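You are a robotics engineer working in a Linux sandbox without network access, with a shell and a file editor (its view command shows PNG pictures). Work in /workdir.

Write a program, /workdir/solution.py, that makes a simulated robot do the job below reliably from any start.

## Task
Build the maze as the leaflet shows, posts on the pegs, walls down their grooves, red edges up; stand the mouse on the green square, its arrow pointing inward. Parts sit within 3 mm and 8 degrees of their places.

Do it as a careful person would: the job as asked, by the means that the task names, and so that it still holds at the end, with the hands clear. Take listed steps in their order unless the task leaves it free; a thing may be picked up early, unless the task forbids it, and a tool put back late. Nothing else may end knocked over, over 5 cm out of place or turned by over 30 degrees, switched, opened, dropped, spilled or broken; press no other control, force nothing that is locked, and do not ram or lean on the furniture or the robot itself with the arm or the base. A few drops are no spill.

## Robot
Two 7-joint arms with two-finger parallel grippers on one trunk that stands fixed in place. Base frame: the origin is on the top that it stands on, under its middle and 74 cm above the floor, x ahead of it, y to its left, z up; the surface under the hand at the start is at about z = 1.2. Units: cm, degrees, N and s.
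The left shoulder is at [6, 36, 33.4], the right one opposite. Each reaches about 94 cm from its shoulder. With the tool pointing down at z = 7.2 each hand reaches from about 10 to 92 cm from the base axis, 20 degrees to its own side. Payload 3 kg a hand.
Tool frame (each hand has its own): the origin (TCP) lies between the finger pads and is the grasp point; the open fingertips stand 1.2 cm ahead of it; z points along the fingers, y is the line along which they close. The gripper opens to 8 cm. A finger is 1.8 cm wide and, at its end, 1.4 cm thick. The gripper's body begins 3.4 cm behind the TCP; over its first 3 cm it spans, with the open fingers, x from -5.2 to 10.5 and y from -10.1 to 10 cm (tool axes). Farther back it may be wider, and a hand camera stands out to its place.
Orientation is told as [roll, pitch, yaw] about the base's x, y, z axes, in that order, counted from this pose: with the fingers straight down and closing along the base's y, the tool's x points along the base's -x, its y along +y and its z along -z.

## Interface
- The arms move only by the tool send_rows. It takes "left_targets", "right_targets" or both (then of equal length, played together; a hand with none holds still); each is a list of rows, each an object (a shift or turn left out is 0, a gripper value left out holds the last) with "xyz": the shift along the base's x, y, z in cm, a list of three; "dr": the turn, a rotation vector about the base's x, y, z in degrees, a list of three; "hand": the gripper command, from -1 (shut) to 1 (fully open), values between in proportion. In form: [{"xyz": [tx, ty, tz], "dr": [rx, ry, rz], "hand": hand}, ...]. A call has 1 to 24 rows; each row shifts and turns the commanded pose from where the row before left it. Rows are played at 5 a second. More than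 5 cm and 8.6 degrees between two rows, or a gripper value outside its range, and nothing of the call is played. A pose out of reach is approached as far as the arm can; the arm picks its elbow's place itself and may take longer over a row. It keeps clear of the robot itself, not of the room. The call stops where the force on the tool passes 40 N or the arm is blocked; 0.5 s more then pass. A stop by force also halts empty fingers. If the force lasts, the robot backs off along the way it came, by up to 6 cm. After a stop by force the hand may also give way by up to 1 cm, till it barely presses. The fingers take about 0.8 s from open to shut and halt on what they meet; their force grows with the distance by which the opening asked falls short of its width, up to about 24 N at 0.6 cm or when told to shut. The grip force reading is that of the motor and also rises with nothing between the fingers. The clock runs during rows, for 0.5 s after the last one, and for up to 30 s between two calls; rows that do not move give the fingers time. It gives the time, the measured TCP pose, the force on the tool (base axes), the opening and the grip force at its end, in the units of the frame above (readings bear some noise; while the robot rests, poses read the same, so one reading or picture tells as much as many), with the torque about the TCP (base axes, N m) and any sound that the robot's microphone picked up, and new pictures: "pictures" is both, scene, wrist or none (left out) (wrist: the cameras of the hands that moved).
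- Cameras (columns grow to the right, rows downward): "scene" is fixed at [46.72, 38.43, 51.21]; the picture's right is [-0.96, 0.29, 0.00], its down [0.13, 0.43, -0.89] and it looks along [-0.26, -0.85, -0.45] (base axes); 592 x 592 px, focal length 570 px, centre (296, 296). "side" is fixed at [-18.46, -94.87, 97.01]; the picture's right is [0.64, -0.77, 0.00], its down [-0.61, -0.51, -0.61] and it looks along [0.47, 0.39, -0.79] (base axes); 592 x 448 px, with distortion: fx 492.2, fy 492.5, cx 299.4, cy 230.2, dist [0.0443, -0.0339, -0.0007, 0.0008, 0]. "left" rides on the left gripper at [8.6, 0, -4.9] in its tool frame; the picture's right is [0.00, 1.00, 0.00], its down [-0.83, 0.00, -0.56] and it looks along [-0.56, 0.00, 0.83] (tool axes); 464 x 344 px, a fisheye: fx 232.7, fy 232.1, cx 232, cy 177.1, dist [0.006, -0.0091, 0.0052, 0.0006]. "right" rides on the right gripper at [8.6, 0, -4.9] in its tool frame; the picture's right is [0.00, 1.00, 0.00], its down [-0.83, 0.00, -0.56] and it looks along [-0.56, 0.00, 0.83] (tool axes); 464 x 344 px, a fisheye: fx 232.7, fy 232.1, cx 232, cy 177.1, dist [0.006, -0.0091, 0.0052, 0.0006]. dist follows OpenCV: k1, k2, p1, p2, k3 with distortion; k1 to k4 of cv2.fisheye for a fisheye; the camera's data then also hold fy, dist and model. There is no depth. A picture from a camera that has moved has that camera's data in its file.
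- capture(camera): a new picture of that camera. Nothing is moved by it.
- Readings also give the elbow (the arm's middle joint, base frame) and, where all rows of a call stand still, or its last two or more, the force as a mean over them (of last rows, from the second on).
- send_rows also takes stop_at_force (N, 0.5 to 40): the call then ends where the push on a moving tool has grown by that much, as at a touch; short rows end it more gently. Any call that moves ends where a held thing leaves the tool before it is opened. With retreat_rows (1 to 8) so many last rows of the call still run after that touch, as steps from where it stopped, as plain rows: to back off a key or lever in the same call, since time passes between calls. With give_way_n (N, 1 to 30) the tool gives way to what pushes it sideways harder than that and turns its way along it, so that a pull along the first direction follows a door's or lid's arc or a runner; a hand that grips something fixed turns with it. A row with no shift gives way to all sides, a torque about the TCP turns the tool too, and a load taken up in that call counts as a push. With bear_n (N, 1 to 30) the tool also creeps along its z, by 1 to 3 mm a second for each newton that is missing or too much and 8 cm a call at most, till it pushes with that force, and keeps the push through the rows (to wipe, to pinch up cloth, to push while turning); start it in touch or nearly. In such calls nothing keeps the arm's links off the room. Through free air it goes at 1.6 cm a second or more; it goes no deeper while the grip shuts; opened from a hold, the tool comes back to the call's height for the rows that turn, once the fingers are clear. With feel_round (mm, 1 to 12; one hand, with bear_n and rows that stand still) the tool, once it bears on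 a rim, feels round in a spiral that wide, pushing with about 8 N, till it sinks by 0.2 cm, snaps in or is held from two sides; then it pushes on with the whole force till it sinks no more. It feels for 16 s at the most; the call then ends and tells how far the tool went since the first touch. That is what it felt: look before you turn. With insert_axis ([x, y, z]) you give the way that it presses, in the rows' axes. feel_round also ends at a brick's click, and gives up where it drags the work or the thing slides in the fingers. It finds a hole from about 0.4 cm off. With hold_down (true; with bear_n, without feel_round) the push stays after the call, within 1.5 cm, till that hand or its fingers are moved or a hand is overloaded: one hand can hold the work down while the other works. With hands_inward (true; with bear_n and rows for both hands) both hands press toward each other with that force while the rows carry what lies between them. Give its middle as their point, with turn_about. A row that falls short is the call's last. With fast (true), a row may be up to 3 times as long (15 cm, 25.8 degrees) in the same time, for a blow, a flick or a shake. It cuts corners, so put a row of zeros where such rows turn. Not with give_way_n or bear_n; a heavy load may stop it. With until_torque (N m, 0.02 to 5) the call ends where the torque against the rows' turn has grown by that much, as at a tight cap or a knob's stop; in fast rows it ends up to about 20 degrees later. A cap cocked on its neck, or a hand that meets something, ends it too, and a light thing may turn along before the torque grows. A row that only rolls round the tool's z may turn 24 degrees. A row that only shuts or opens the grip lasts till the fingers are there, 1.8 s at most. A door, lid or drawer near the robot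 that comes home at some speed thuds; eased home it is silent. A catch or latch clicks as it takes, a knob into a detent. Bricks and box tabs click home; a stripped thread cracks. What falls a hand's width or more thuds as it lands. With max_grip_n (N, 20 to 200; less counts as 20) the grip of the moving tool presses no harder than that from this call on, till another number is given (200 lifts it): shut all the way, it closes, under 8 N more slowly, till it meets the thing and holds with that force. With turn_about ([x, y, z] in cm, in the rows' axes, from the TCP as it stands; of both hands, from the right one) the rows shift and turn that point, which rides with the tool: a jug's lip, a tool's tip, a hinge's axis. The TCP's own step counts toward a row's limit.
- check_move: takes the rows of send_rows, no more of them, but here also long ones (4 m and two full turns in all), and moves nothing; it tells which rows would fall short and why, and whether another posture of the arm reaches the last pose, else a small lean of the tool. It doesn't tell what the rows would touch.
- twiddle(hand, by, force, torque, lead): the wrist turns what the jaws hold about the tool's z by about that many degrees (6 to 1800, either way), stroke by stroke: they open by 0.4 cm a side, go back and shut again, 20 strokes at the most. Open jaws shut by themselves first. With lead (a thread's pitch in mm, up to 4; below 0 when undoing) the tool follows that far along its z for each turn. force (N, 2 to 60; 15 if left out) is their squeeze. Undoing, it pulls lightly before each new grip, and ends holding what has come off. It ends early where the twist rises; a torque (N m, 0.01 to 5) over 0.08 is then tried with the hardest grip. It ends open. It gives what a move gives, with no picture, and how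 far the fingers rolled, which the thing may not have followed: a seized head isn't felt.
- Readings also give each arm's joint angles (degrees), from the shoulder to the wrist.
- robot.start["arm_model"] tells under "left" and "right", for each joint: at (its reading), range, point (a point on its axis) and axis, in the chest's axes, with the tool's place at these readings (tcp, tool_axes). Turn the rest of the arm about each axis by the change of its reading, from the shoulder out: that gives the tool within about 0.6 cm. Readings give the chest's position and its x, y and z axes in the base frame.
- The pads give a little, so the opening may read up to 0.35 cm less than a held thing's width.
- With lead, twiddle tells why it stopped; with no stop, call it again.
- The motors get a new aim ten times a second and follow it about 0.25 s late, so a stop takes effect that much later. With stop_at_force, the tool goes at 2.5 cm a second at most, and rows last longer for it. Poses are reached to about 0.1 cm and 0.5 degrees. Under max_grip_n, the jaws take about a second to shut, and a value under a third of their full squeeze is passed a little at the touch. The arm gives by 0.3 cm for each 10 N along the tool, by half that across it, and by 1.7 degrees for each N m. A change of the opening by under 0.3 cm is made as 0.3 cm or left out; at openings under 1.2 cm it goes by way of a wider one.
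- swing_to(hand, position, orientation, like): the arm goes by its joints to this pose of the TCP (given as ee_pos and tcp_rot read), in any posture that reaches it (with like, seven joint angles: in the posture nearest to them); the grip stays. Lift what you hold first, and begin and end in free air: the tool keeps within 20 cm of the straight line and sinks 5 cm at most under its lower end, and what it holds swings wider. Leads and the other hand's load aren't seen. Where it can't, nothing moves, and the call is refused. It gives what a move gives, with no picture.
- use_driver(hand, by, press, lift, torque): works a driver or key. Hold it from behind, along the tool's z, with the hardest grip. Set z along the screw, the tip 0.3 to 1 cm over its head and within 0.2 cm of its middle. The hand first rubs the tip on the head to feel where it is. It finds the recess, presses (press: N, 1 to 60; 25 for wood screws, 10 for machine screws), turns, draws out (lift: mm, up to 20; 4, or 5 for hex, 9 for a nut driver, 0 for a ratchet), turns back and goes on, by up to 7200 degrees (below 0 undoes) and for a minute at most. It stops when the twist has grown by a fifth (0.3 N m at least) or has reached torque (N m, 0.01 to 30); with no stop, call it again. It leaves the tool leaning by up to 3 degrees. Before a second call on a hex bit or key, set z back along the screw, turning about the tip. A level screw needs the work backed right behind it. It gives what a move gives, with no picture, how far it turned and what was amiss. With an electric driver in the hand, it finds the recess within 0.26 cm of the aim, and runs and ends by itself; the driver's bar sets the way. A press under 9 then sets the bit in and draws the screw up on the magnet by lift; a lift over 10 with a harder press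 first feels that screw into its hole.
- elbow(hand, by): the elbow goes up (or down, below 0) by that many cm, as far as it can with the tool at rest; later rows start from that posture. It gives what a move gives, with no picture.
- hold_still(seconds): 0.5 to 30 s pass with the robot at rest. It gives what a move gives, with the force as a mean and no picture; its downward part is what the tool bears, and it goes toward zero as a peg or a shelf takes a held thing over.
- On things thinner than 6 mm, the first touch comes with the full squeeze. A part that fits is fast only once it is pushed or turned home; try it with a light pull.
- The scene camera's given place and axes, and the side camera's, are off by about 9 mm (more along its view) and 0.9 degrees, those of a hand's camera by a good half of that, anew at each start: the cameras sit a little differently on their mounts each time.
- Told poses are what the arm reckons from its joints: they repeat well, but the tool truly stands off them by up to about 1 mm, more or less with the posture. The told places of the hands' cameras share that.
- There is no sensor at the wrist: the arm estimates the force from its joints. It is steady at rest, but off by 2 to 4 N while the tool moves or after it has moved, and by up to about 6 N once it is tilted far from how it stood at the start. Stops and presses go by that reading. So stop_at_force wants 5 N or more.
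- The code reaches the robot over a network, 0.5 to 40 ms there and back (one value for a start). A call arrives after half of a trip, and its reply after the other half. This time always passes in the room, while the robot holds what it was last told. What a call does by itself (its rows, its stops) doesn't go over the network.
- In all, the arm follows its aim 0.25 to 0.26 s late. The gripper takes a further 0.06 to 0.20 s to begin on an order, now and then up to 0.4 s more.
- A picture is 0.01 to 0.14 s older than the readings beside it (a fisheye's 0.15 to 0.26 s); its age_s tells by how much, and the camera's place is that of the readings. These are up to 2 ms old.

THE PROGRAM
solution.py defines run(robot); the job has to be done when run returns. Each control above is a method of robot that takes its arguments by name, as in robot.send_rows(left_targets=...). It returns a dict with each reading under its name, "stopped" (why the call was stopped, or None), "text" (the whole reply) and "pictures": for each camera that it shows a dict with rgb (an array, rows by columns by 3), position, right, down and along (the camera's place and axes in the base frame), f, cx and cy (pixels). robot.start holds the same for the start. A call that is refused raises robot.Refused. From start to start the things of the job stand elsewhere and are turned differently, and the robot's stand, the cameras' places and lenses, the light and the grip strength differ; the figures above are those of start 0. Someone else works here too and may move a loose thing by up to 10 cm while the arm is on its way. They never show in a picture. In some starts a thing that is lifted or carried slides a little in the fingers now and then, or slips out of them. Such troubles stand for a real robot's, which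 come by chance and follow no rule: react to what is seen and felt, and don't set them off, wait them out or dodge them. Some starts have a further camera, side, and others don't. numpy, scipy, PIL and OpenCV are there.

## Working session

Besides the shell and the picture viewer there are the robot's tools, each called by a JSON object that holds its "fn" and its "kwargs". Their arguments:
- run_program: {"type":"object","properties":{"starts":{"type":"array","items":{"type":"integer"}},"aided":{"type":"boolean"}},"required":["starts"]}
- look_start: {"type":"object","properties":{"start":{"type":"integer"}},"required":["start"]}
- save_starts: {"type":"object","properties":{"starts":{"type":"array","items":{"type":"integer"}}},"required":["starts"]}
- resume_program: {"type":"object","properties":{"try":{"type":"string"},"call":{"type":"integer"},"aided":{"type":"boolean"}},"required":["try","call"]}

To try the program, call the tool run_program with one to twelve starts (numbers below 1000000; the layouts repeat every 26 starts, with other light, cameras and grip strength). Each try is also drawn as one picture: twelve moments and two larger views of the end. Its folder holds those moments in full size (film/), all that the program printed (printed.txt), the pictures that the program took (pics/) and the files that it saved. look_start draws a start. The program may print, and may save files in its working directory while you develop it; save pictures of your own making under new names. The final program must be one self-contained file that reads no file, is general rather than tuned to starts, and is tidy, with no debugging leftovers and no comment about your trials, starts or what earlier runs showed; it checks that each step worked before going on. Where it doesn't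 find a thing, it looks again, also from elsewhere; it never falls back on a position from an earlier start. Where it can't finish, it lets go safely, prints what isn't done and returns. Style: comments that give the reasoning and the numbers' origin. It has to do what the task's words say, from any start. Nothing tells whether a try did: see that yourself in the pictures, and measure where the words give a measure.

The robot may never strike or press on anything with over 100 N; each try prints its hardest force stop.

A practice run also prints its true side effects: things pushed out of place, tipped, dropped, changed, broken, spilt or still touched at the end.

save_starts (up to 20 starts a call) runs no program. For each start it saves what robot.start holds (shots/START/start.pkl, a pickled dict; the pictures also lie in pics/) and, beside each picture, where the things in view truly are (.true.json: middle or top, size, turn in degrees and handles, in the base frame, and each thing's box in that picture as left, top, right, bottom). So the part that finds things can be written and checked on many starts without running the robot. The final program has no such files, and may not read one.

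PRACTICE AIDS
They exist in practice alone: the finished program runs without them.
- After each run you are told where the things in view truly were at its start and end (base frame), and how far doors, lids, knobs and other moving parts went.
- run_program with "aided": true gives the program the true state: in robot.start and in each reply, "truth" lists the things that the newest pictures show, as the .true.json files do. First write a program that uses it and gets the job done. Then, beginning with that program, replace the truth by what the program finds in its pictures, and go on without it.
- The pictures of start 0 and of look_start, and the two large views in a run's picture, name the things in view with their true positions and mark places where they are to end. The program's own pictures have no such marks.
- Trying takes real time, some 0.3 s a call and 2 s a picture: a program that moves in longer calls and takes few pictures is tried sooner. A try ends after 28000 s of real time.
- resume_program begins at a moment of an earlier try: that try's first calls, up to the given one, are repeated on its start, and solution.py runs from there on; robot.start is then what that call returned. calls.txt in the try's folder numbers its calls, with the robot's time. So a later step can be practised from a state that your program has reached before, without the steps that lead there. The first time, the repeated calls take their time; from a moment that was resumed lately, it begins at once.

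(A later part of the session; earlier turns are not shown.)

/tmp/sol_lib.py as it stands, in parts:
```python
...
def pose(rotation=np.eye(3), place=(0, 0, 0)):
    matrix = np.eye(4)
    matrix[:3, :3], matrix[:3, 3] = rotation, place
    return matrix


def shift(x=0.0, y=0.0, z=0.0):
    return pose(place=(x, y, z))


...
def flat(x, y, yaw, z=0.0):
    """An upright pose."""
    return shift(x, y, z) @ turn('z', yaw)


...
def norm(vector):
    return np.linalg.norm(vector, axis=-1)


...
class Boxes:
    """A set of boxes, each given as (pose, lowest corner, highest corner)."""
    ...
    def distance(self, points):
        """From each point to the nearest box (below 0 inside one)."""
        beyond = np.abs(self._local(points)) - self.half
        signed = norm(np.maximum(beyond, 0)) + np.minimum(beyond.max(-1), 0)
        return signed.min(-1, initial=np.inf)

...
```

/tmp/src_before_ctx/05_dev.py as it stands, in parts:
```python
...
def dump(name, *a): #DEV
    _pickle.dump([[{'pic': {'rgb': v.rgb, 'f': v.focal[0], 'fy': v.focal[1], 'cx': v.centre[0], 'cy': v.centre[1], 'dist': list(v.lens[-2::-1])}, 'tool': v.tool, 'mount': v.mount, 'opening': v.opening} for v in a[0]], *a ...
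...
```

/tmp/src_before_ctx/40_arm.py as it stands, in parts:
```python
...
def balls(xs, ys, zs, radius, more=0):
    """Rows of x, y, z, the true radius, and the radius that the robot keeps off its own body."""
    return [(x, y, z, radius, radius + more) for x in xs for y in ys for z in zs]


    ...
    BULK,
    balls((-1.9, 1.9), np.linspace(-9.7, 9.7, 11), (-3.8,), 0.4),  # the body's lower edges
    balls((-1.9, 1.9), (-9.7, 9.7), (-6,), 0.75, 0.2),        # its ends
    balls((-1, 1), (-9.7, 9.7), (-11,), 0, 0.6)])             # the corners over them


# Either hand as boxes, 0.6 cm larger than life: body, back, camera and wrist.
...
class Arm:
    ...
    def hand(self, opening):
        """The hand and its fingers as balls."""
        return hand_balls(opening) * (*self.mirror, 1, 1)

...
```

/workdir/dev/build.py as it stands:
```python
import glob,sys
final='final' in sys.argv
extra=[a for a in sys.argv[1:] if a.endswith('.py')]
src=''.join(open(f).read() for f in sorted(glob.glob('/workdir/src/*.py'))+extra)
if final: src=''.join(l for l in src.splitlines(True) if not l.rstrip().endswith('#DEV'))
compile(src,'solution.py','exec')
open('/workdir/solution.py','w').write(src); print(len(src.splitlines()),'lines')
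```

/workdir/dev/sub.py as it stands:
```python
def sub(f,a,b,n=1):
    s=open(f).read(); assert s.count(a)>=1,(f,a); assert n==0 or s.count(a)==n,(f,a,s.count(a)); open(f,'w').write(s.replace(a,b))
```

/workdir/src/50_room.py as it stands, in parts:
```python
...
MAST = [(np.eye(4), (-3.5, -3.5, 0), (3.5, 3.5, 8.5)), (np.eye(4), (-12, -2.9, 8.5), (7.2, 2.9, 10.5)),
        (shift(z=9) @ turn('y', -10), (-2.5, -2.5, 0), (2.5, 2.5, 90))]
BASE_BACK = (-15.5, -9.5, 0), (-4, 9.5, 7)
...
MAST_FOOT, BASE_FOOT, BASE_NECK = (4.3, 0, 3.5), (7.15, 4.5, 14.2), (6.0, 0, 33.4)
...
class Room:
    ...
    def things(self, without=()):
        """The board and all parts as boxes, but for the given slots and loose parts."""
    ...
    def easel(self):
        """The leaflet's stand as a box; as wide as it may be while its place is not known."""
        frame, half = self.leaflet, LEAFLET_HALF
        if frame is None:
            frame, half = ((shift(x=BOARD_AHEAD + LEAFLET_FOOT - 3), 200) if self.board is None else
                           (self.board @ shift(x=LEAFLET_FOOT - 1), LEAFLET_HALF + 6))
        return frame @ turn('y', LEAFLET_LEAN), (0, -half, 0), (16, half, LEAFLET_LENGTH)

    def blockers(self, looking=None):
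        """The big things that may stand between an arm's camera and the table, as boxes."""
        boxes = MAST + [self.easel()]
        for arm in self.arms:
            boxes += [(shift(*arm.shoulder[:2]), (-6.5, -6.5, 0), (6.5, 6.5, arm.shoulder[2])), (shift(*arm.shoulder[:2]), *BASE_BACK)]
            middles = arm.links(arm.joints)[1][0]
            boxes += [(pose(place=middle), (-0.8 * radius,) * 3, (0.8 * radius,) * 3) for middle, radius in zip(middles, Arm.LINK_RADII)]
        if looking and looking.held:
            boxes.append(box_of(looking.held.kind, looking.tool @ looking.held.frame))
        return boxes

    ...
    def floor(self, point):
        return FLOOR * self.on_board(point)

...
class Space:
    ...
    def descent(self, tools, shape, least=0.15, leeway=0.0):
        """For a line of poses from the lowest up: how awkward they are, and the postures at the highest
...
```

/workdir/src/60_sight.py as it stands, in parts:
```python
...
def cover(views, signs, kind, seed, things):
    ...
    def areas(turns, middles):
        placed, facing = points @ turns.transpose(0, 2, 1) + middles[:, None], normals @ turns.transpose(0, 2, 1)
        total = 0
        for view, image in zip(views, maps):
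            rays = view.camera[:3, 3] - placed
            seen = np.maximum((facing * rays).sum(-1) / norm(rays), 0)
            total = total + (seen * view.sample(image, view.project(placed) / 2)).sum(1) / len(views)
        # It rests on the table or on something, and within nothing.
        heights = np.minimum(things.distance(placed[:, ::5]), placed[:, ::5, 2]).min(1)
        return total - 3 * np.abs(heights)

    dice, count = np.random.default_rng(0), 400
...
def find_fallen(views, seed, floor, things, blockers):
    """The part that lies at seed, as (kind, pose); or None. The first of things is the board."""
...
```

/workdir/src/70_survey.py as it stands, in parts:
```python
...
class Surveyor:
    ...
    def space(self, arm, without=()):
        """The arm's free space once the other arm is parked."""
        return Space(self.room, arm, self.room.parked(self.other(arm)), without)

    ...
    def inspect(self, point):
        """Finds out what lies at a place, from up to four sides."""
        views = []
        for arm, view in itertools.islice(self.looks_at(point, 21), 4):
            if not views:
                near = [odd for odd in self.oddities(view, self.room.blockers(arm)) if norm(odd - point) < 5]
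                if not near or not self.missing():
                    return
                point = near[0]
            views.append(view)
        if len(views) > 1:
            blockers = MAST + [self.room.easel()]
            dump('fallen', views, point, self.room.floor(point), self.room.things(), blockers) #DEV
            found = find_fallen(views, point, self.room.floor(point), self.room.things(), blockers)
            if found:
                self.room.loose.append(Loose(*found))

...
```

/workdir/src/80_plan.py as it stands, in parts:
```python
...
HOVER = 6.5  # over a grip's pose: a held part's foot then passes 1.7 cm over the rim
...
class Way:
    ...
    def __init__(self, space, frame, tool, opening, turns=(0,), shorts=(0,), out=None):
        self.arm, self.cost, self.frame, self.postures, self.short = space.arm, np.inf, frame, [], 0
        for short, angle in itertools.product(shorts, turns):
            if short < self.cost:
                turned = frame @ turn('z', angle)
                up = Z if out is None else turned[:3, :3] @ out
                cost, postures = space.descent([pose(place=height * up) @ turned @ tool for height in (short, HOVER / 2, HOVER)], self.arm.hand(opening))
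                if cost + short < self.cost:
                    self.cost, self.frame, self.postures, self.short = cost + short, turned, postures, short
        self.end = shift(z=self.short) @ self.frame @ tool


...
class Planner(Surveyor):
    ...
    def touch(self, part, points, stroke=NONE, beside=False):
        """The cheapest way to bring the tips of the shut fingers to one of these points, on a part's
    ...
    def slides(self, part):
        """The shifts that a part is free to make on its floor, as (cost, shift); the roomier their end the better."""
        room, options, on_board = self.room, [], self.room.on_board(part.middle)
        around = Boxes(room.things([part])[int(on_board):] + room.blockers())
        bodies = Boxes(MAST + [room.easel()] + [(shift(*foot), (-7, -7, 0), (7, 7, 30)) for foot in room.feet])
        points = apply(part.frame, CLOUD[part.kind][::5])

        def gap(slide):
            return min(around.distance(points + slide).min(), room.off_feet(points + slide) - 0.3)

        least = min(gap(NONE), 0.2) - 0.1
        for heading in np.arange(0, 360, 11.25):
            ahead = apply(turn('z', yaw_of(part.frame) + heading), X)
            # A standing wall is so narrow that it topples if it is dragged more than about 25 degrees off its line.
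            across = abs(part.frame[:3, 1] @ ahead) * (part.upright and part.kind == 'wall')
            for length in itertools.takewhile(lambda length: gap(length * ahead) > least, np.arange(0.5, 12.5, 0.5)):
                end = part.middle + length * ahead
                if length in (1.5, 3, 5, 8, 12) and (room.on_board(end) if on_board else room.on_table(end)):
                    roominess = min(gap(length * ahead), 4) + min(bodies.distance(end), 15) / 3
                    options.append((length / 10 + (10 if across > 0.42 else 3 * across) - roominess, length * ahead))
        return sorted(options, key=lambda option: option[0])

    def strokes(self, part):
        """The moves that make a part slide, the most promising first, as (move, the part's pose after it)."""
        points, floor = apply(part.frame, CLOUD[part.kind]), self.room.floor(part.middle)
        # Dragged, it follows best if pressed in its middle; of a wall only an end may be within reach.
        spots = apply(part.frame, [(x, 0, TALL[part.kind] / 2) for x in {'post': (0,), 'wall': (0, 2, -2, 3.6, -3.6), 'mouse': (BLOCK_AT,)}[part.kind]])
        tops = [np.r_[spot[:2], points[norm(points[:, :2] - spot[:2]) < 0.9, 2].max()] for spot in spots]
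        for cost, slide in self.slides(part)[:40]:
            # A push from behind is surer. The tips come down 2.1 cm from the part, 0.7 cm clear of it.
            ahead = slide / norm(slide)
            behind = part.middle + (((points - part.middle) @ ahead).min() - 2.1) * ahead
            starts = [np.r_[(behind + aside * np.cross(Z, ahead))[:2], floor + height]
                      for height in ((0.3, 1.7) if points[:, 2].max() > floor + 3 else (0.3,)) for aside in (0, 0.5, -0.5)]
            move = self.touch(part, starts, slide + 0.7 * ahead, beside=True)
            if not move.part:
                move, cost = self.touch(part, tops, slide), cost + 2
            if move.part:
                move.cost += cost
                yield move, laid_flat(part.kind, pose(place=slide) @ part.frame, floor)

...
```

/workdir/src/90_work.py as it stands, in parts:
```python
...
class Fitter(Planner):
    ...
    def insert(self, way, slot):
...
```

```bash
cd /workdir && n=$(grep -n "DRAG" runs/038_start170/log.txt | head -1 | cut -d: -f1); sed -n "$((n)),$((n+330))p" runs/038_start170/log.txt | grep  "#" | grep -v "seen\|sight board\|adjust\|# view" | cut -c1-150 | head -70;  sed -n "$((n)),$((n+20))p" runs/038_start170/log.txt | cut -c1-200
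```

```text
  # PLAN ('post', (3, 2)) right post [ 10.9 -25.4   1.8] ('DRAG', array([-2. ,  7.8,  0. ]), array([ 11.1, -24.8,   5. , -38.6,  51.1,  66.9])) 2.13 r
  # gone post [ 10.9 -25.4   1.8]
  # search [ 11. -25.   2.] 30 missing 1 doubt 370.9
  # fallen wall [  6.12 -27.82   1.8 ] [-0. -0. -1.] area 10.5 shares [0.11, 0.09, 0.09, 0.12]
  # fallen wall [  5.65 -27.27   1.8 ] [0. 0. 1.] area 9.3 shares [0.12, 0.2, 0.12, 0.14]
  # search [ 36. -72.   0.] 42 missing 1 doubt 279.0
  # search [36. -6.  0.] 42 missing 1 doubt 205.8
  # fallen wall [ 59.25 -18.21   0.5 ] [0. 1. 0.] area 15.2 shares [0.11, 0.14, 0.09, 0.12]
  # fallen wall [ 59.14 -18.29   0.5 ] [-0.  1.  0.] area 15.5 shares [0.1, 0.12, 0.08, 0.1]
  # search [16.  5.  2.] 36 missing 1 doubt 156.8
  # search [ 44. -51.   2.] 36 missing 1 doubt 111.0
  # search [ 12. -87.   2.] 36 missing 1 doubt 85.6
  # search [60.  9.  2.] 36 missing 1 doubt 63.6
  # search [ 60. -87.   2.] 36 missing 1 doubt 47.7
  # search [24.  9.  2.] 36 missing 1 doubt 36.4
  # search [ 48. -31.   2.] 28 missing 1 doubt 26.1
  # fallen wall [ 59.17 -18.21   0.62] [0.08 0.97 0.23] area 16.1 shares [0.28, 0.23, 0.11, 0.12]
  # fallen wall [ 59.1  -18.34   0.5 ] [ 0.  1. -0.] area 15.9 shares [0.15, 0.19, 0.06, 0.1]
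  # search [ 60. -67.   2.] 28 missing 1 doubt 19.2
  # search [ 12. -51.   2.] 28 missing 1 doubt 14.4
  # search [8. 1. 2.] 28 missing 1 doubt 11.3
  # search [ 24. -87.   2.] 28 missing 1 doubt 7.0
  # search [64. -7.  2.] 28 missing 1 doubt 4.6
  # search [  8. -79.   2.] 28 missing 1 doubt 3.4
  # search [24. 13.  2.] 28 missing 1 doubt 2.3
  # search [ 52. -19.   2.] 28 missing 1 doubt 1.6
  # search [ 60. -91.   2.] 28 missing 1 doubt 1.0
  # search [ 60. -71.   2.] 28 missing 1 doubt 0.7
  # search [60. 13.  2.] 28 missing 1 doubt 0.5
  # search [ 8. -7.  2.] 28 missing 1 doubt 0.4
  # search [40.  9.  2.] 28 missing 1 doubt 0.3
  # search [ 48. -35.   2.] 28 missing 1 doubt 0.2
  # search [  8. -79.   2.] 28 missing 1 doubt 0.1
  # search [ 48. -51.   2.] 28 missing 1 doubt 0.1
  # search [ 36. -59.   2.] 28 missing 1 doubt 0.1
  # search [8. 5. 2.] 28 missing 1 doubt 0.1
  # PLAN ('post', (3, 2)) right post [ 10.9 -25.4   1.8] ('DRAG', array([-2. ,  7.8,  0. ]), array([ 11.1, -24.8,   5. , -38.6,  51.1,  66.9])) 2.13 relay
    250.0 r rows [20.4, -75.35, 49.7] [0.1, 0.1, -25.0] F[-2.2, -0.8, -0.6] w0.0 g16.6 j[-69, -25, -1, 120, 0, 85, -45] 
    254.0 l swing(0) [60.69, 12.38, 35.59] [9.0, 9.5, -57.8] F[0.0, 1.0, -0.3] w2.29 g0.0 j[3, 10, 26, 102, -18, 73, -24] 
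    255.8 l swing(2) [55.66, 48.62, 35.17] [-1.8, 18.3, -10.8] F[0.2, 1.2, 0.7] w2.29 g0.0 j[-33, 4, 21, 108, -7, 86, -20] 
    257.6 l swing(2) [20.3, 75.39, 49.71] [-0.2, 0.0, 24.9] F[1.0, 0.6, 0.1] w2.29 g0.1 j[-67, -25, -2, 120, -1, 85, -44] 
    259.7 r swing(1) [39.07, -37.63, 24.3] [6.3, 31.2, 23.6] F[1.5, -1.4, 2.0] w0.0 g16.7 j[-24, -12, 24, 143, -2, 79, -22] 
    261.8 r swing(5) [11.09, -24.84, 11.5] [0.1, 59.8, 74.3] F[-2.0, -2.8, -0.1] w0.0 g16.4 j[18, 1, 52, 166, -4, 73, 0] 
  # view v031 cpu 75
    265.7 r rows [11.0, -24.83, 5.77] [0.2, 59.9, 74.6] F[-1.1, -1.3, 1.2] w0.0 g16.5 j[26, 20, 38, 162, -19, 65, 12] 
  # gone post [ 10.9 -25.4   1.8]
    267.8 r rows [11.06, -24.85, 4.98] [0.2, 60.0, 74.6] F[-1.8, -4.3, 1.9] w0.0 g16.4 j[26, 22, 36, 162, -21, 64, 14] STOP stopped in row 8 (right hand): the force on the tool changed by as much as w
    272.5 r rows [9.11, -17.15, 4.13] [0.0, 60.1, 74.5] F[0.0, -1.3, 0.7] w0.0 g16.8 j[33, 31, 38, 150, -17, 69, 18] 
    273.8 r rows [9.08, -17.14, 9.31] [0.0, 60.0, 74.4] F[-1.2, -0.7, -1.1] w0.0 g16.1 j[28, 19, 45, 153, -9, 75, 13] 
    276.3 r swing(0) [12.7, -21.88, 22.06] [-0.3, 34.7, 60.1] F[-1.5, -0.4, -0.6] w0.0 g16.8 j[53, -41, 12, 171, 7, 85, -4] 
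  # view v032 cpu 76
  # search [ 11. -25.   2.] 30 missing 1 doubt 370.9
    279.2 r swing(0) [12.02, -18.88, 13.04] [-0.3, 34.9, 60.1] F[-0.3, -1.3, 0.5] w0.0 g16.6 j[53, -18, 17, 171, 10, 61, -1] 
  # view v033 cpu 76
    283.0 r swing(0) [40.8, -35.29, 28.61] [8.0, 15.4, 20.4] F[-0.4, -0.7, 0.8] w0.0 g16.9 j[-8, -22, 7, 146, 5, 73, -23] 
    285.4 r swing(2) [20.26, -75.45, 49.74] [0.3, -0.1, -25.1] F[-0.7, 1.0, -2.2] w0.0 g16.5 j[-67, -25, -2, 120, -1, 85, -44] 
    287.3 l swing(1) [51.64, 59.3, 41.41] [10.5, 1.9, -4.6] F[-0.8, -0.3, 0.9] w2.29 g0.0 j[-34, -11, 10, 120, -9, 68, -26] 
```

```bash
cd /workdir && grep -n "# new\|PLAN\|# search\|# gone" runs/038_start162/log.txt | cut -c1-150 | head -40; cat dev/show.py | head -30; python dev/show.py /tmp/o.png 1 3 0 runs/038_start170/v03[1-6].pkl
```

```text
39:  # new mouse [ 44.9 -24.8   0. ] 8
40:  # new wall [  9.6 -11.9  -0. ] 126
41:  # new post [16.  -0.3  0. ] 112
42:  # new post [ 13.4 -20.2   0. ] 107
43:  # new wall [ 25.1 -26.4   0. ] 80
44:  # new wall [ 25.  -35.9  -0. ] 140
45:  # new post [ 38.5 -30.7   0. ] 164
46:  # new post [ 31.7 -47.5   0. ] 44
47:  # search [ 36. -32.   0.] 42 missing 8 doubt 332.1
62:  # new wall [25.7 33.3 -0. ] 74
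63:  # new post [ 9.6 24.2  0. ] 173
64:  # new wall [33.1 32.1 -0. ] 153
65:  # new wall [42.6 38.9 -0. ] 23
66:  # new wall [ 7.2 15.4 -0. ] 10
67:  # new post [13.5 10.3  0. ] 57
68:  # new wall [55.9 31.5 -0. ] 38
69:  # search [36. 34.  0.] 42 missing 1 doubt 236.1
83:  # new wall [ 52.8 -35.3  -0. ] 23
84:  # search [ 60. -43.   2.] 36 missing 0 doubt 184.2
85:  # PLAN ('post', (1, 1)) right post [13.5 10.3  1.8] ([0.0, 0.0, 2.8], [0.0, 1.0, 0.0], 0, 0, 0) 0.5 direct short 0.0
121:  # PLAN ('post', (3, 1)) right post [16.  -0.3  1.8] ([0.0, 0.0, 2.8], [0.0, 1.0, 0.0], 0, 0, 0) 0.59 direct short 0.0
154:  # PLAN ('post', (2, 1)) right post [ 38.5 -30.7   1.8] ([0.0, 0.0, 2.8], [0.0, 1.0, 0.0], 0, 0, 0) 0.77 direct short 0.0
188:  # PLAN ('post', (1, 2)) right post [ 31.7 -47.5   1.8] ([0.0, 0.0, 2.8], [0.0, 1.0, 0.0], 24, 0, 0) 1.43 direct short 0.0
224:  # PLAN ('post', (3, 2)) left post [ 13.4 -20.2   1.8] ([0.0, 0.0, 2.8], [0.0, 1.0, 0.0], -10, 0, 0) 2.63 direct short 0.0
273:  # PLAN ('post', (2, 2)) left post [ 9.6 24.1  1.8] ([0.0, 0.0, 3.0], [0.0, 1.0, 0.0], 60, 0, 14) 4.47 relay
285:  # PLAN ('post', (2, 2)) right post [ 9.6 24.1  1.8] ([0.0, 0.0, 3.0], [0.0, 1.0, 0.0], 60, 0, 14) 7.04 relay
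299:  # PLAN ('post', (2, 2)) left post [ 9.6 24.1  1.8] ([0.0, 0.0, 3.0], [0.0, 1.0, 0.0], 60, 0, 14) 8.02 relay
313:  # PLAN ('post', (2, 2)) right post [ 9.6 24.1  1.8] ([0.0, 0.0, 3.0], [0.0, 1.0, 0.0], 60, 0, 14) 10.05 relay
327:  # PLAN ('post', (2, 2)) right post [ 9.6 24.1  1.8] ('DRAG', array([ 0.3, -3. ,  0. ]), array([  9.9,  23.9,   5.1,  10.6,  49.2, -22.8])) 2.22 
343:  # PLAN ('post', (2, 2)) right post [ 9.6 24.1  1.8] ('DRAG', array([ 1.4, -2.6,  0. ]), array([ 10.1,  23.8,   5. ,  16.7,  58.4, -28.9])) 3.47 
348:  # gone post [ 9.6 24.1  1.8]
360:  # new post [10.7 22.  -0. ] 84
361:  # search [10. 24.  2.] 30 missing 0 doubt 361.3
362:  # PLAN ('post', (2, 2)) right post [10.7 22.   1.8] ([0.0, 0.0, 2.8], [0.0, 1.0, 0.0], -22, 0, 0) 1.72 relay
384:  # PLAN ('post', (2, 2)) right post [ 40.3 -38.6   1.8] ([0.0, 0.0, 2.8], [0.0, 1.0, 0.0], 0, 0, 0) 0.58 direct short 0.0
416:  # PLAN ('wall', (2, 1), (2, 2)) right wall [ 52.8 -35.2   1.8] ([0.0, 0.0, 2.8], [0.0, 1.0, 0.0], 0, 0, 0) 0.38 direct short 0.0
449:  # PLAN ('wall', (2, 2), (3, 2)) right wall [33.2 32.1  1.8] ([0.0, 0.0, 2.8], [0.0, 1.0, 0.0], 0, 0, 0) 0.58 direct short 0.0
482:  # PLAN ('wall', (3, 2), (3, 3)) left wall [42.6 38.9  1.8] ([0.0, 0.0, 2.8], [0.0, 1.0, 0.0], 0, 0, 0) 1.01 direct short 0.0
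515:  # PLAN ('wall', (1, 0), (1, 1)) left wall [ 25.  -26.3   1.8] ([0.0, 0.0, 2.8], [0.0, 1.0, 0.0], 12, 0, 0) 1.02 direct short 0.0
546:  # PLAN ('wall', (3, 1), (4, 1)) left wall [  9.7 -11.9   1.8] ([0.0, 0.0, 2.8], [0.0, 1.0, 0.0], 0, 0, 0) 0.67 direct short 0.0
import sys,pickle,numpy as np,cv2
from PIL import Image
# show.py out scale cols flip files...
out,sc,cols,flip=sys.argv[1],float(sys.argv[2]),int(sys.argv[3]),int(sys.argv[4])
ims=[]
for f in sys.argv[5:]:
    crop=None
    if '@' in f: f,c=f.split('@'); crop=[int(x) for x in c.split(',')]
    if f.endswith('.pkl'):
        d=pickle.load(open(f,'rb')); im=d['pic']['rgb'] if 'pic' in d else d['rgb']
    else: im=np.array(Image.open(f).convert('RGB'))
    if crop: im=im[crop[1]:crop[3],crop[0]:crop[2]]
    if flip: im=im[::-1,::-1]
    im=cv2.resize(np.ascontiguousarray(im),None,fx=sc,fy=sc,interpolation=cv2.INTER_CUBIC)
    cv2.putText(im,f.split('/')[-1][:-4],(3,14),cv2.FONT_HERSHEY_SIMPLEX,0.5,(0,255,255),1)
    ims.append(im)
h=max(x.shape[0] for x in ims); w=max(x.shape[1] for x in ims)
rows=-(-len(ims)//cols)
M=np.zeros((h*rows,w*cols,3),np.uint8)
for j,x in enumerate(ims): M[(j//cols)*h:(j//cols)*h+x.shape[0],(j%cols)*w:(j%cols)*w+x.shape[1]]=x
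Image.fromarray(M).save(out)
```

View /tmp/o.png

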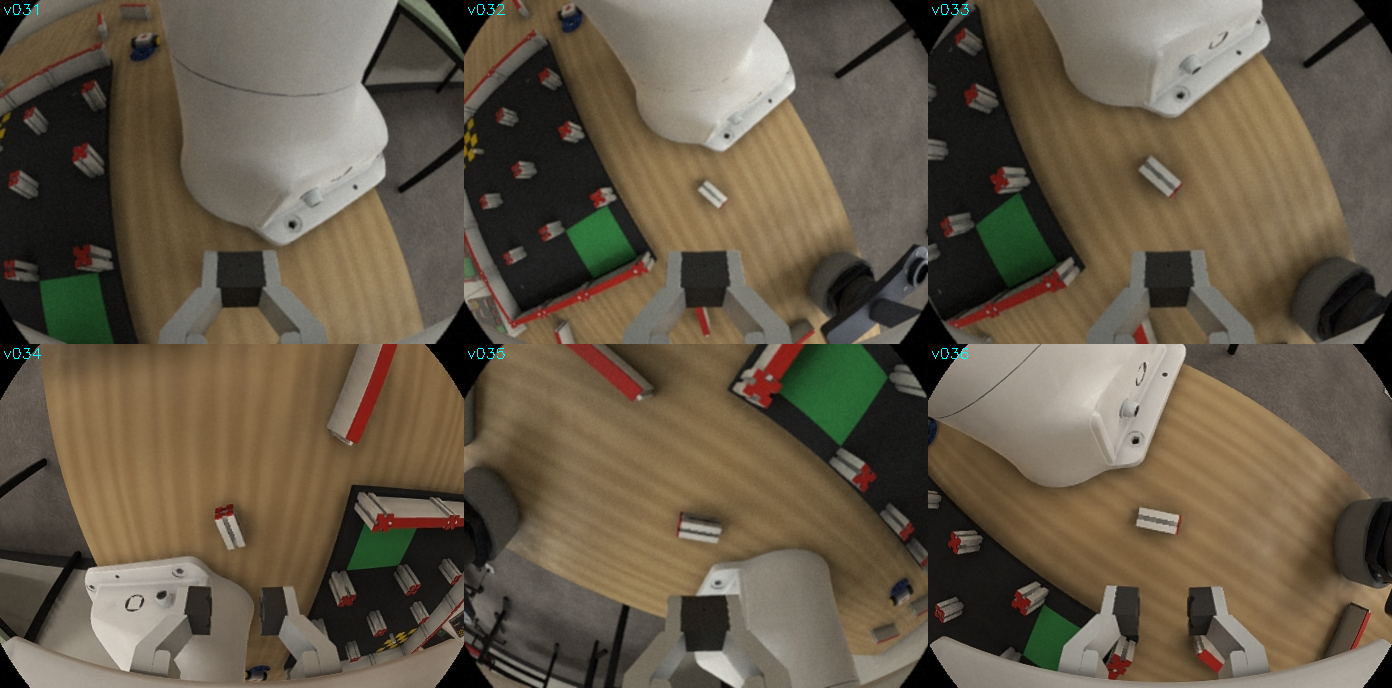

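```bash
cd /workdir && python - <<'EOF'
import sys; sys.path.insert(0,'dev')
from sub import sub
sub('src/40_arm.py', """    balls((-1.9, 1.9), np.linspace(-9.7, 9.7, 11), (-3.8,), 0.4),  # the body's lower edges
    balls((-1.9, 1.9), (-9.7, 9.7), (-6,), 0.75, 0.2),        # its ends
    balls((-1, 1), (-9.7, 9.7), (-11,), 0, 0.6)])             # the corners over them

""", """    balls((-5.1, -3.5), (-1.2, 0, 1.2), (-4.7, -6.25), 0.4),       # that box's faces, too close for a wall to pass
    balls((-1.9, 1.9), np.linspace(-9.7, 9.7, 11), (-3.8,), 0.4),  # the body's lower edges
    balls((-1.9, 1.9), (-9.7, 9.7), (-6,), 0.75, 0.2),             # its ends
    balls((-1, 1), (-9.7, 9.7), (-11,), 0, 0.6)])                  # the corners over them
""")
sub('src/80_plan.py', """                cost, postures = space.descent([pose(place=height * up) @ turned @ tool for height in (short, HOVER / 2, HOVER)], self.arm.hand(opening))
""", """                # On a slant, the hand may meet things that are clear of it at either end.
                heights = (short, HOVER / 2, HOVER) if norm(up[:2]) < 0.1 else np.linspace(short, HOVER, 7)
                cost, postures = space.descent([pose(place=height * up) @ turned @ tool for height in heights], self.arm.hand(opening))
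""")
sub('src/50_room.py', '''    def blockers(self, looking=None):
        """The big things that may stand between an arm's camera and the table, as boxes."""
        boxes = MAST + [self.easel()]
        for arm in self.arms:
            boxes += [(shift(*arm.shoulder[:2]), (-6.5, -6.5, 0), (6.5, 6.5, arm.shoulder[2])), (shift(*arm.shoulder[:2]), *BASE_BACK)]
            middles''', '''    def fixtures(self):
        """The mast, the leaflet and the arms' bases as boxes; four crossed ones make a round foot."""
        boxes, (radius, _, top) = MAST + [self.easel()], BASE_FOOT
        for arm, foot in zip(self.arms, self.feet):
            boxes += [(shift(*arm.shoulder[:2]), (-6, -6, top), (6, 6, arm.shoulder[2])), (shift(*arm.shoulder[:2]), *BASE_BACK)]
            boxes += [(flat(*foot, yaw), (-radius, -3, 0), (radius, 3, top)) for yaw in range(0, 180, 45)]
        return boxes

    def blockers(self, looking=None):
        """The big things that may stand between an arm's camera and the table, as boxes."""
        boxes = self.fixtures()
        for arm in self.arms:
            middles''')
sub('src/70_survey.py', """            blockers = MAST + [self.room.easel()]
            dump('fallen', views, point, self.room.floor(point), self.room.things(), blockers) #DEV
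            found = find_fallen(views, point, self.room.floor(point), self.room.things(), blockers)
""", """            dump('fallen', views, point, self.room.floor(point), self.room.things(), self.room.fixtures()) #DEV
            found = find_fallen(views, point, self.room.floor(point), self.room.things(), self.room.fixtures())
""")
sub('src/60_sight.py', """        # It rests on the table or on something, and within nothing.
        heights = np.minimum(things.distance(placed[:, ::5]), placed[:, ::5, 2]).min(1)
        return total - 3 * np.abs(heights)
""", """        # It rests on the table or on something, within nothing, and no more than its own length from seed.
        heights = np.minimum(things.distance(placed[:, ::5]), placed[:, ::5, 2]).min(1)
        return total - 3 * np.abs(heights) - 3 * np.maximum(norm(middles - seed) - 4, 0)
""")
sub('src/60_sight.py', "within nothing, and no more than its own length from seed.", "within nothing, and within half a wall's length of seed.")
sub('src/80_plan.py', """        bodies = Boxes(MAST + [room.easel()] + [(shift(*foot), (-7, -7, 0), (7, 7, 30)) for foot in room.feet])
""", """        bodies = Boxes(room.fixtures())
""")
sub('src/80_plan.py', """        tops = [np.r_[spot[:2], points[norm(points[:, :2] - spot[:2]) < 0.9, 2].max()] for spot in spots]
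""", """        tops = np.array([np.r_[spot[:2], points[norm(points[:, :2] - spot[:2]) < 0.9, 2].max()] for spot in spots])
""")
sub('src/80_plan.py', """                move, cost = self.touch(part, tops, slide), cost + 2
""", """                # A standing post tips over its leading edge, the less readily the farther back it is pressed.
                backs = (0.5, 0.25, 0) if part.upright and part.kind == 'post' else (0,)
                move, cost = self.touch(part, np.vstack([tops - back * ahead for back in backs]), slide), cost + 2
""")
EOF
grep -n "blockers()" src/*.py; cat dev/x13.py | head -50; grep -n "send_rows\|swing_to" runs/038_start170/calls.txt | awk -F'[ :]+' '$3>240 && $3<262' | cut -c1-120 | head; head -3 runs/038_start170/calls.txt | cut -c1-200
```

```text
src/80_plan.py:243:        around = Boxes(room.things([part])[int(on_board):] + room.blockers())
src/80_plan.py:323:        things = Boxes(self.room.things() + self.room.blockers())

_COND=[('drag',0,0,20),('drag',20,3.6,0),('drag',40,3.6,20),('drag',40,2,20),('drag',40,0,0),('drag',60,3.6,0),('drag',40,-3.6,0),('drag',20,3.6,-20),
       ('drag',0,3.6,45),('drag',40,3.6,-45),('push',20,2.6,0),('push',40,2.6,15),('drag',40,3.6,-20),('drag',40,2,-20),('drag',40,0,10),('drag',40,-2,0),('drag',20,2,20),('drag',60,3.6,20),('push',0,2.6,0),('drag',40,0,-10)]
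def _build(self):
    arm = self.locate_board()
    self.calibrate(arm)
    self.locate_leaflet(arm)
    self.search()
    room=self.room
    k0={-49:0,-39:7,-19:14}.get(round(room.board[1,3]-0.4),0)
    done=0
    for k in range(k0,k0+7):
        mode,tilt,off,ang=_COND[k%len(_COND)]
        best=Move()
        for part in [p for p in room.loose if p.kind=='wall' and p.standing]:
            around=Boxes(room.things([part])+room.blockers())
            for flip in (0,180):
                fr=part.frame@turn('z',flip)
                slide=apply(turn('z',yaw_of(fr)+ang),8*X)
                pts=apply(fr,CLOUD['wall'][::5])
                if min(around.distance(pts+s*slide).min() for s in (0,0.5,1,1.2))<1.5 or not room.on_table(part.middle+slide): continue
                point=apply(fr,(off,0,HEIGHT)) if mode=='drag' else apply(fr,(-4.25-2.1,0,off))
                for a in self.arms:
                    for side in (90,-90):
                        short=(1.2*np.sin(np.radians(tilt))-0.9*np.cos(np.radians(tilt)))*(tilt>0)
                        tool=shift(short,0,tip_depth(tilt))@turn('y',tilt)@DOWN
                        if side==-90 and tilt: continue
                        ways=[Way(self.space(a,[part]),flat(*(point+s*slide)[:2],yaw_of(fr)+side,point[2]),tool,0) for s in (0,0.5,1)]
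                        c=max(w.cost for w in ways)+self.handicap(a)
                        if c<best.cost: best=Move(c,part,ways[0],stroke=slide,beside=mode=='push'); best.fr=fr
        if not best.part: note('EXP none',k); continue
        part=best.part; arm=best.fetch.arm
        self.calibrate(arm); self.clear_hands()
        arm.jaws(2); self.head_for(best.fetch); old=part.frame.copy(); self.find_again(arm,part)
        d=part.frame@inv(old); best.fetch.end=d@best.fetch.end; fr=d@best.fr
        try:
            self.shove(best)
        except Failed as e: note('EXP fault',e)
        self.clear_hands(); self.hints=[]
        room.mishaps.clear()
        before=list(room.loose)
        for _ in itertools.islice(self.looks_at(fr[:3,3]+best.stroke,26),1): pass
        new=[p for p in room.loose if p not in before and p.kind=='wall']
        note('EXP',_COND[k%len(_COND)],arm.side,'asked',apply(turn('z',ang),8*X).round(1),'got',[untwist(inv(fr)@nearest_alike('wall',p.frame,fr)).round(1) for p in new])
        if not new: room.loose.append(Loose('wall',laid_flat('wall',pose(place=best.stroke/2)@fr@turn('x',90))))
Builder.build = _build
173:173 250.0 s send_rows
174:174 254.0 s swing_to
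175:175 255.8 s swing_to
176:176 257.6 s swing_to
177:177 259.7 s swing_to
178:178 261.8 s swing_to
1 1.1 s hold_still
2 1.1 s capture
3 2.1 s hold_still
```

```bash
cd /workdir && export OMP_NUM_THREADS=1; (timeout 400 python dev/dry.py 13 14 6 > /tmp/dry1.txt 2>&1 &) ; timeout 400 python dev/dry.py 16 19 > /tmp/dry2.txt 2>&1; sleep 20; cut -c1-200 /tmp/dry1.txt /tmp/dry2.txt; python dev/build.py
```

```text
13 ('post', (1, 2)) right post [8.8 7.2] ([0.0, 0.0, 2.8], [0.0, 1.0, 0.0], -22, 7, -4) 3.2 relay [20. 21.]
13 ('wall', (3, 0), (4, 0)) right wall [10.6 14.1] ([3.9, 0.0, 3.0], [0.0, 1.0, 0.0], 60, 0, 0) 6.5 direct short 2.0
13 carries 17 cpu 36
14 ('post', (3, 2)) right post [ 11.  -25.2] ([0.0, 0.0, 3.0], [0.0, 1.0, 0.0], 60, 0, -31) 5.6 relay [ 40. -79.]
14 ('wall', (1, 0), (2, 0)) right wall [11.1  4.1] ([3.9, 0.0, 3.0], [0.0, 1.0, 0.0], 60, 0, 0) 7.6 direct short 2.0
14 ('mouse', (0.5, 0.5)) right mouse [ 15.8 -59.7] ([-1.5, 0.0, 2.4], [-1.0, 0.0, 0.0], -10, 0, 0) 4.0 direct short 0.0
14 carries 17 cpu 31
6 ('post', (2, 2)) right wall [ 7.3 15.3] ([0.0, 0.0, 2.8], [0.0, 1.0, 0.0], 0, 0, 0) 1.7 relay [ 40. -43.]
6 ('post', (2, 2)) left post [ 9.6 24.1] ([0.0, 0.0, 3.0], [0.0, 1.0, 0.0], 60, 0, 14) 4.2 relay [ 32. -31.]
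6 carries 18 cpu 46
16 ('post', (2, 2)) left post [12.3 -3.7] ([0.0, 0.0, 2.9], [0.0, 1.0, 0.0], 48, 0, -10) 2.8 relay [32. 33.]
16 ('wall', (3, 0), (4, 0)) left wall [ 21.5 -29.4] ([3.0, 0.0, 2.8], [0.0, 1.0, 0.0], 24, 0, 0) 5.8 direct short 0.8
16 ('wall', (1, 0), (2, 0)) left wall [ 6.5 15.3] ([3.9, 0.0, 3.0], [0.0, 1.0, 0.0], 60, 0, 0) 6.7 direct short 2.0
16 ('wall', (2, 0), (3, 0)) DRAG left wall [16.8 35. ] [ 6.1 10.3  0. ] [17.7 37.   5.   0.3 60.  -0.5] 5.4
16 carries 18 cpu 125
19 ('wall', (2, 0), (3, 0)) DRAG left wall [ 18.8 -31.9] [-0.7 12.   0. ] [ 19.5 -30.    5.1  -1.2  40.    3.4] 4.7
19 ('wall', (2, 0), (3, 0)) right wall [4.  6.9] ([3.9, 0.0, 3.0], [0.0, 1.0, 0.0], 60, 0, 0) 7.5 direct short 2.0
19 ('wall', (3, 0), (4, 0)) right wall [51.3 -1.1] ([3.0, 0.0, 2.8], [0.0, 1.0, 0.0], 36, 0, 0) 5.8 direct short 1.4
19 ('wall', (1, 0), (2, 0)) left wall [ 18.1 -19.9] ([0.0, 0.0, 2.8], [0.0, 1.0, 0.0], 0, 0, -3) 1.2 relay [40. 15.]
19 ('mouse', (0.5, 0.5)) right mouse [ 12.5 -59.1] ([-1.5, 0.0, 2.4], [-1.0, 0.0, 0.0], 12, 0, 0) 3.3 direct short 0.0
19 carries 18 cpu 85
2350 lines
```

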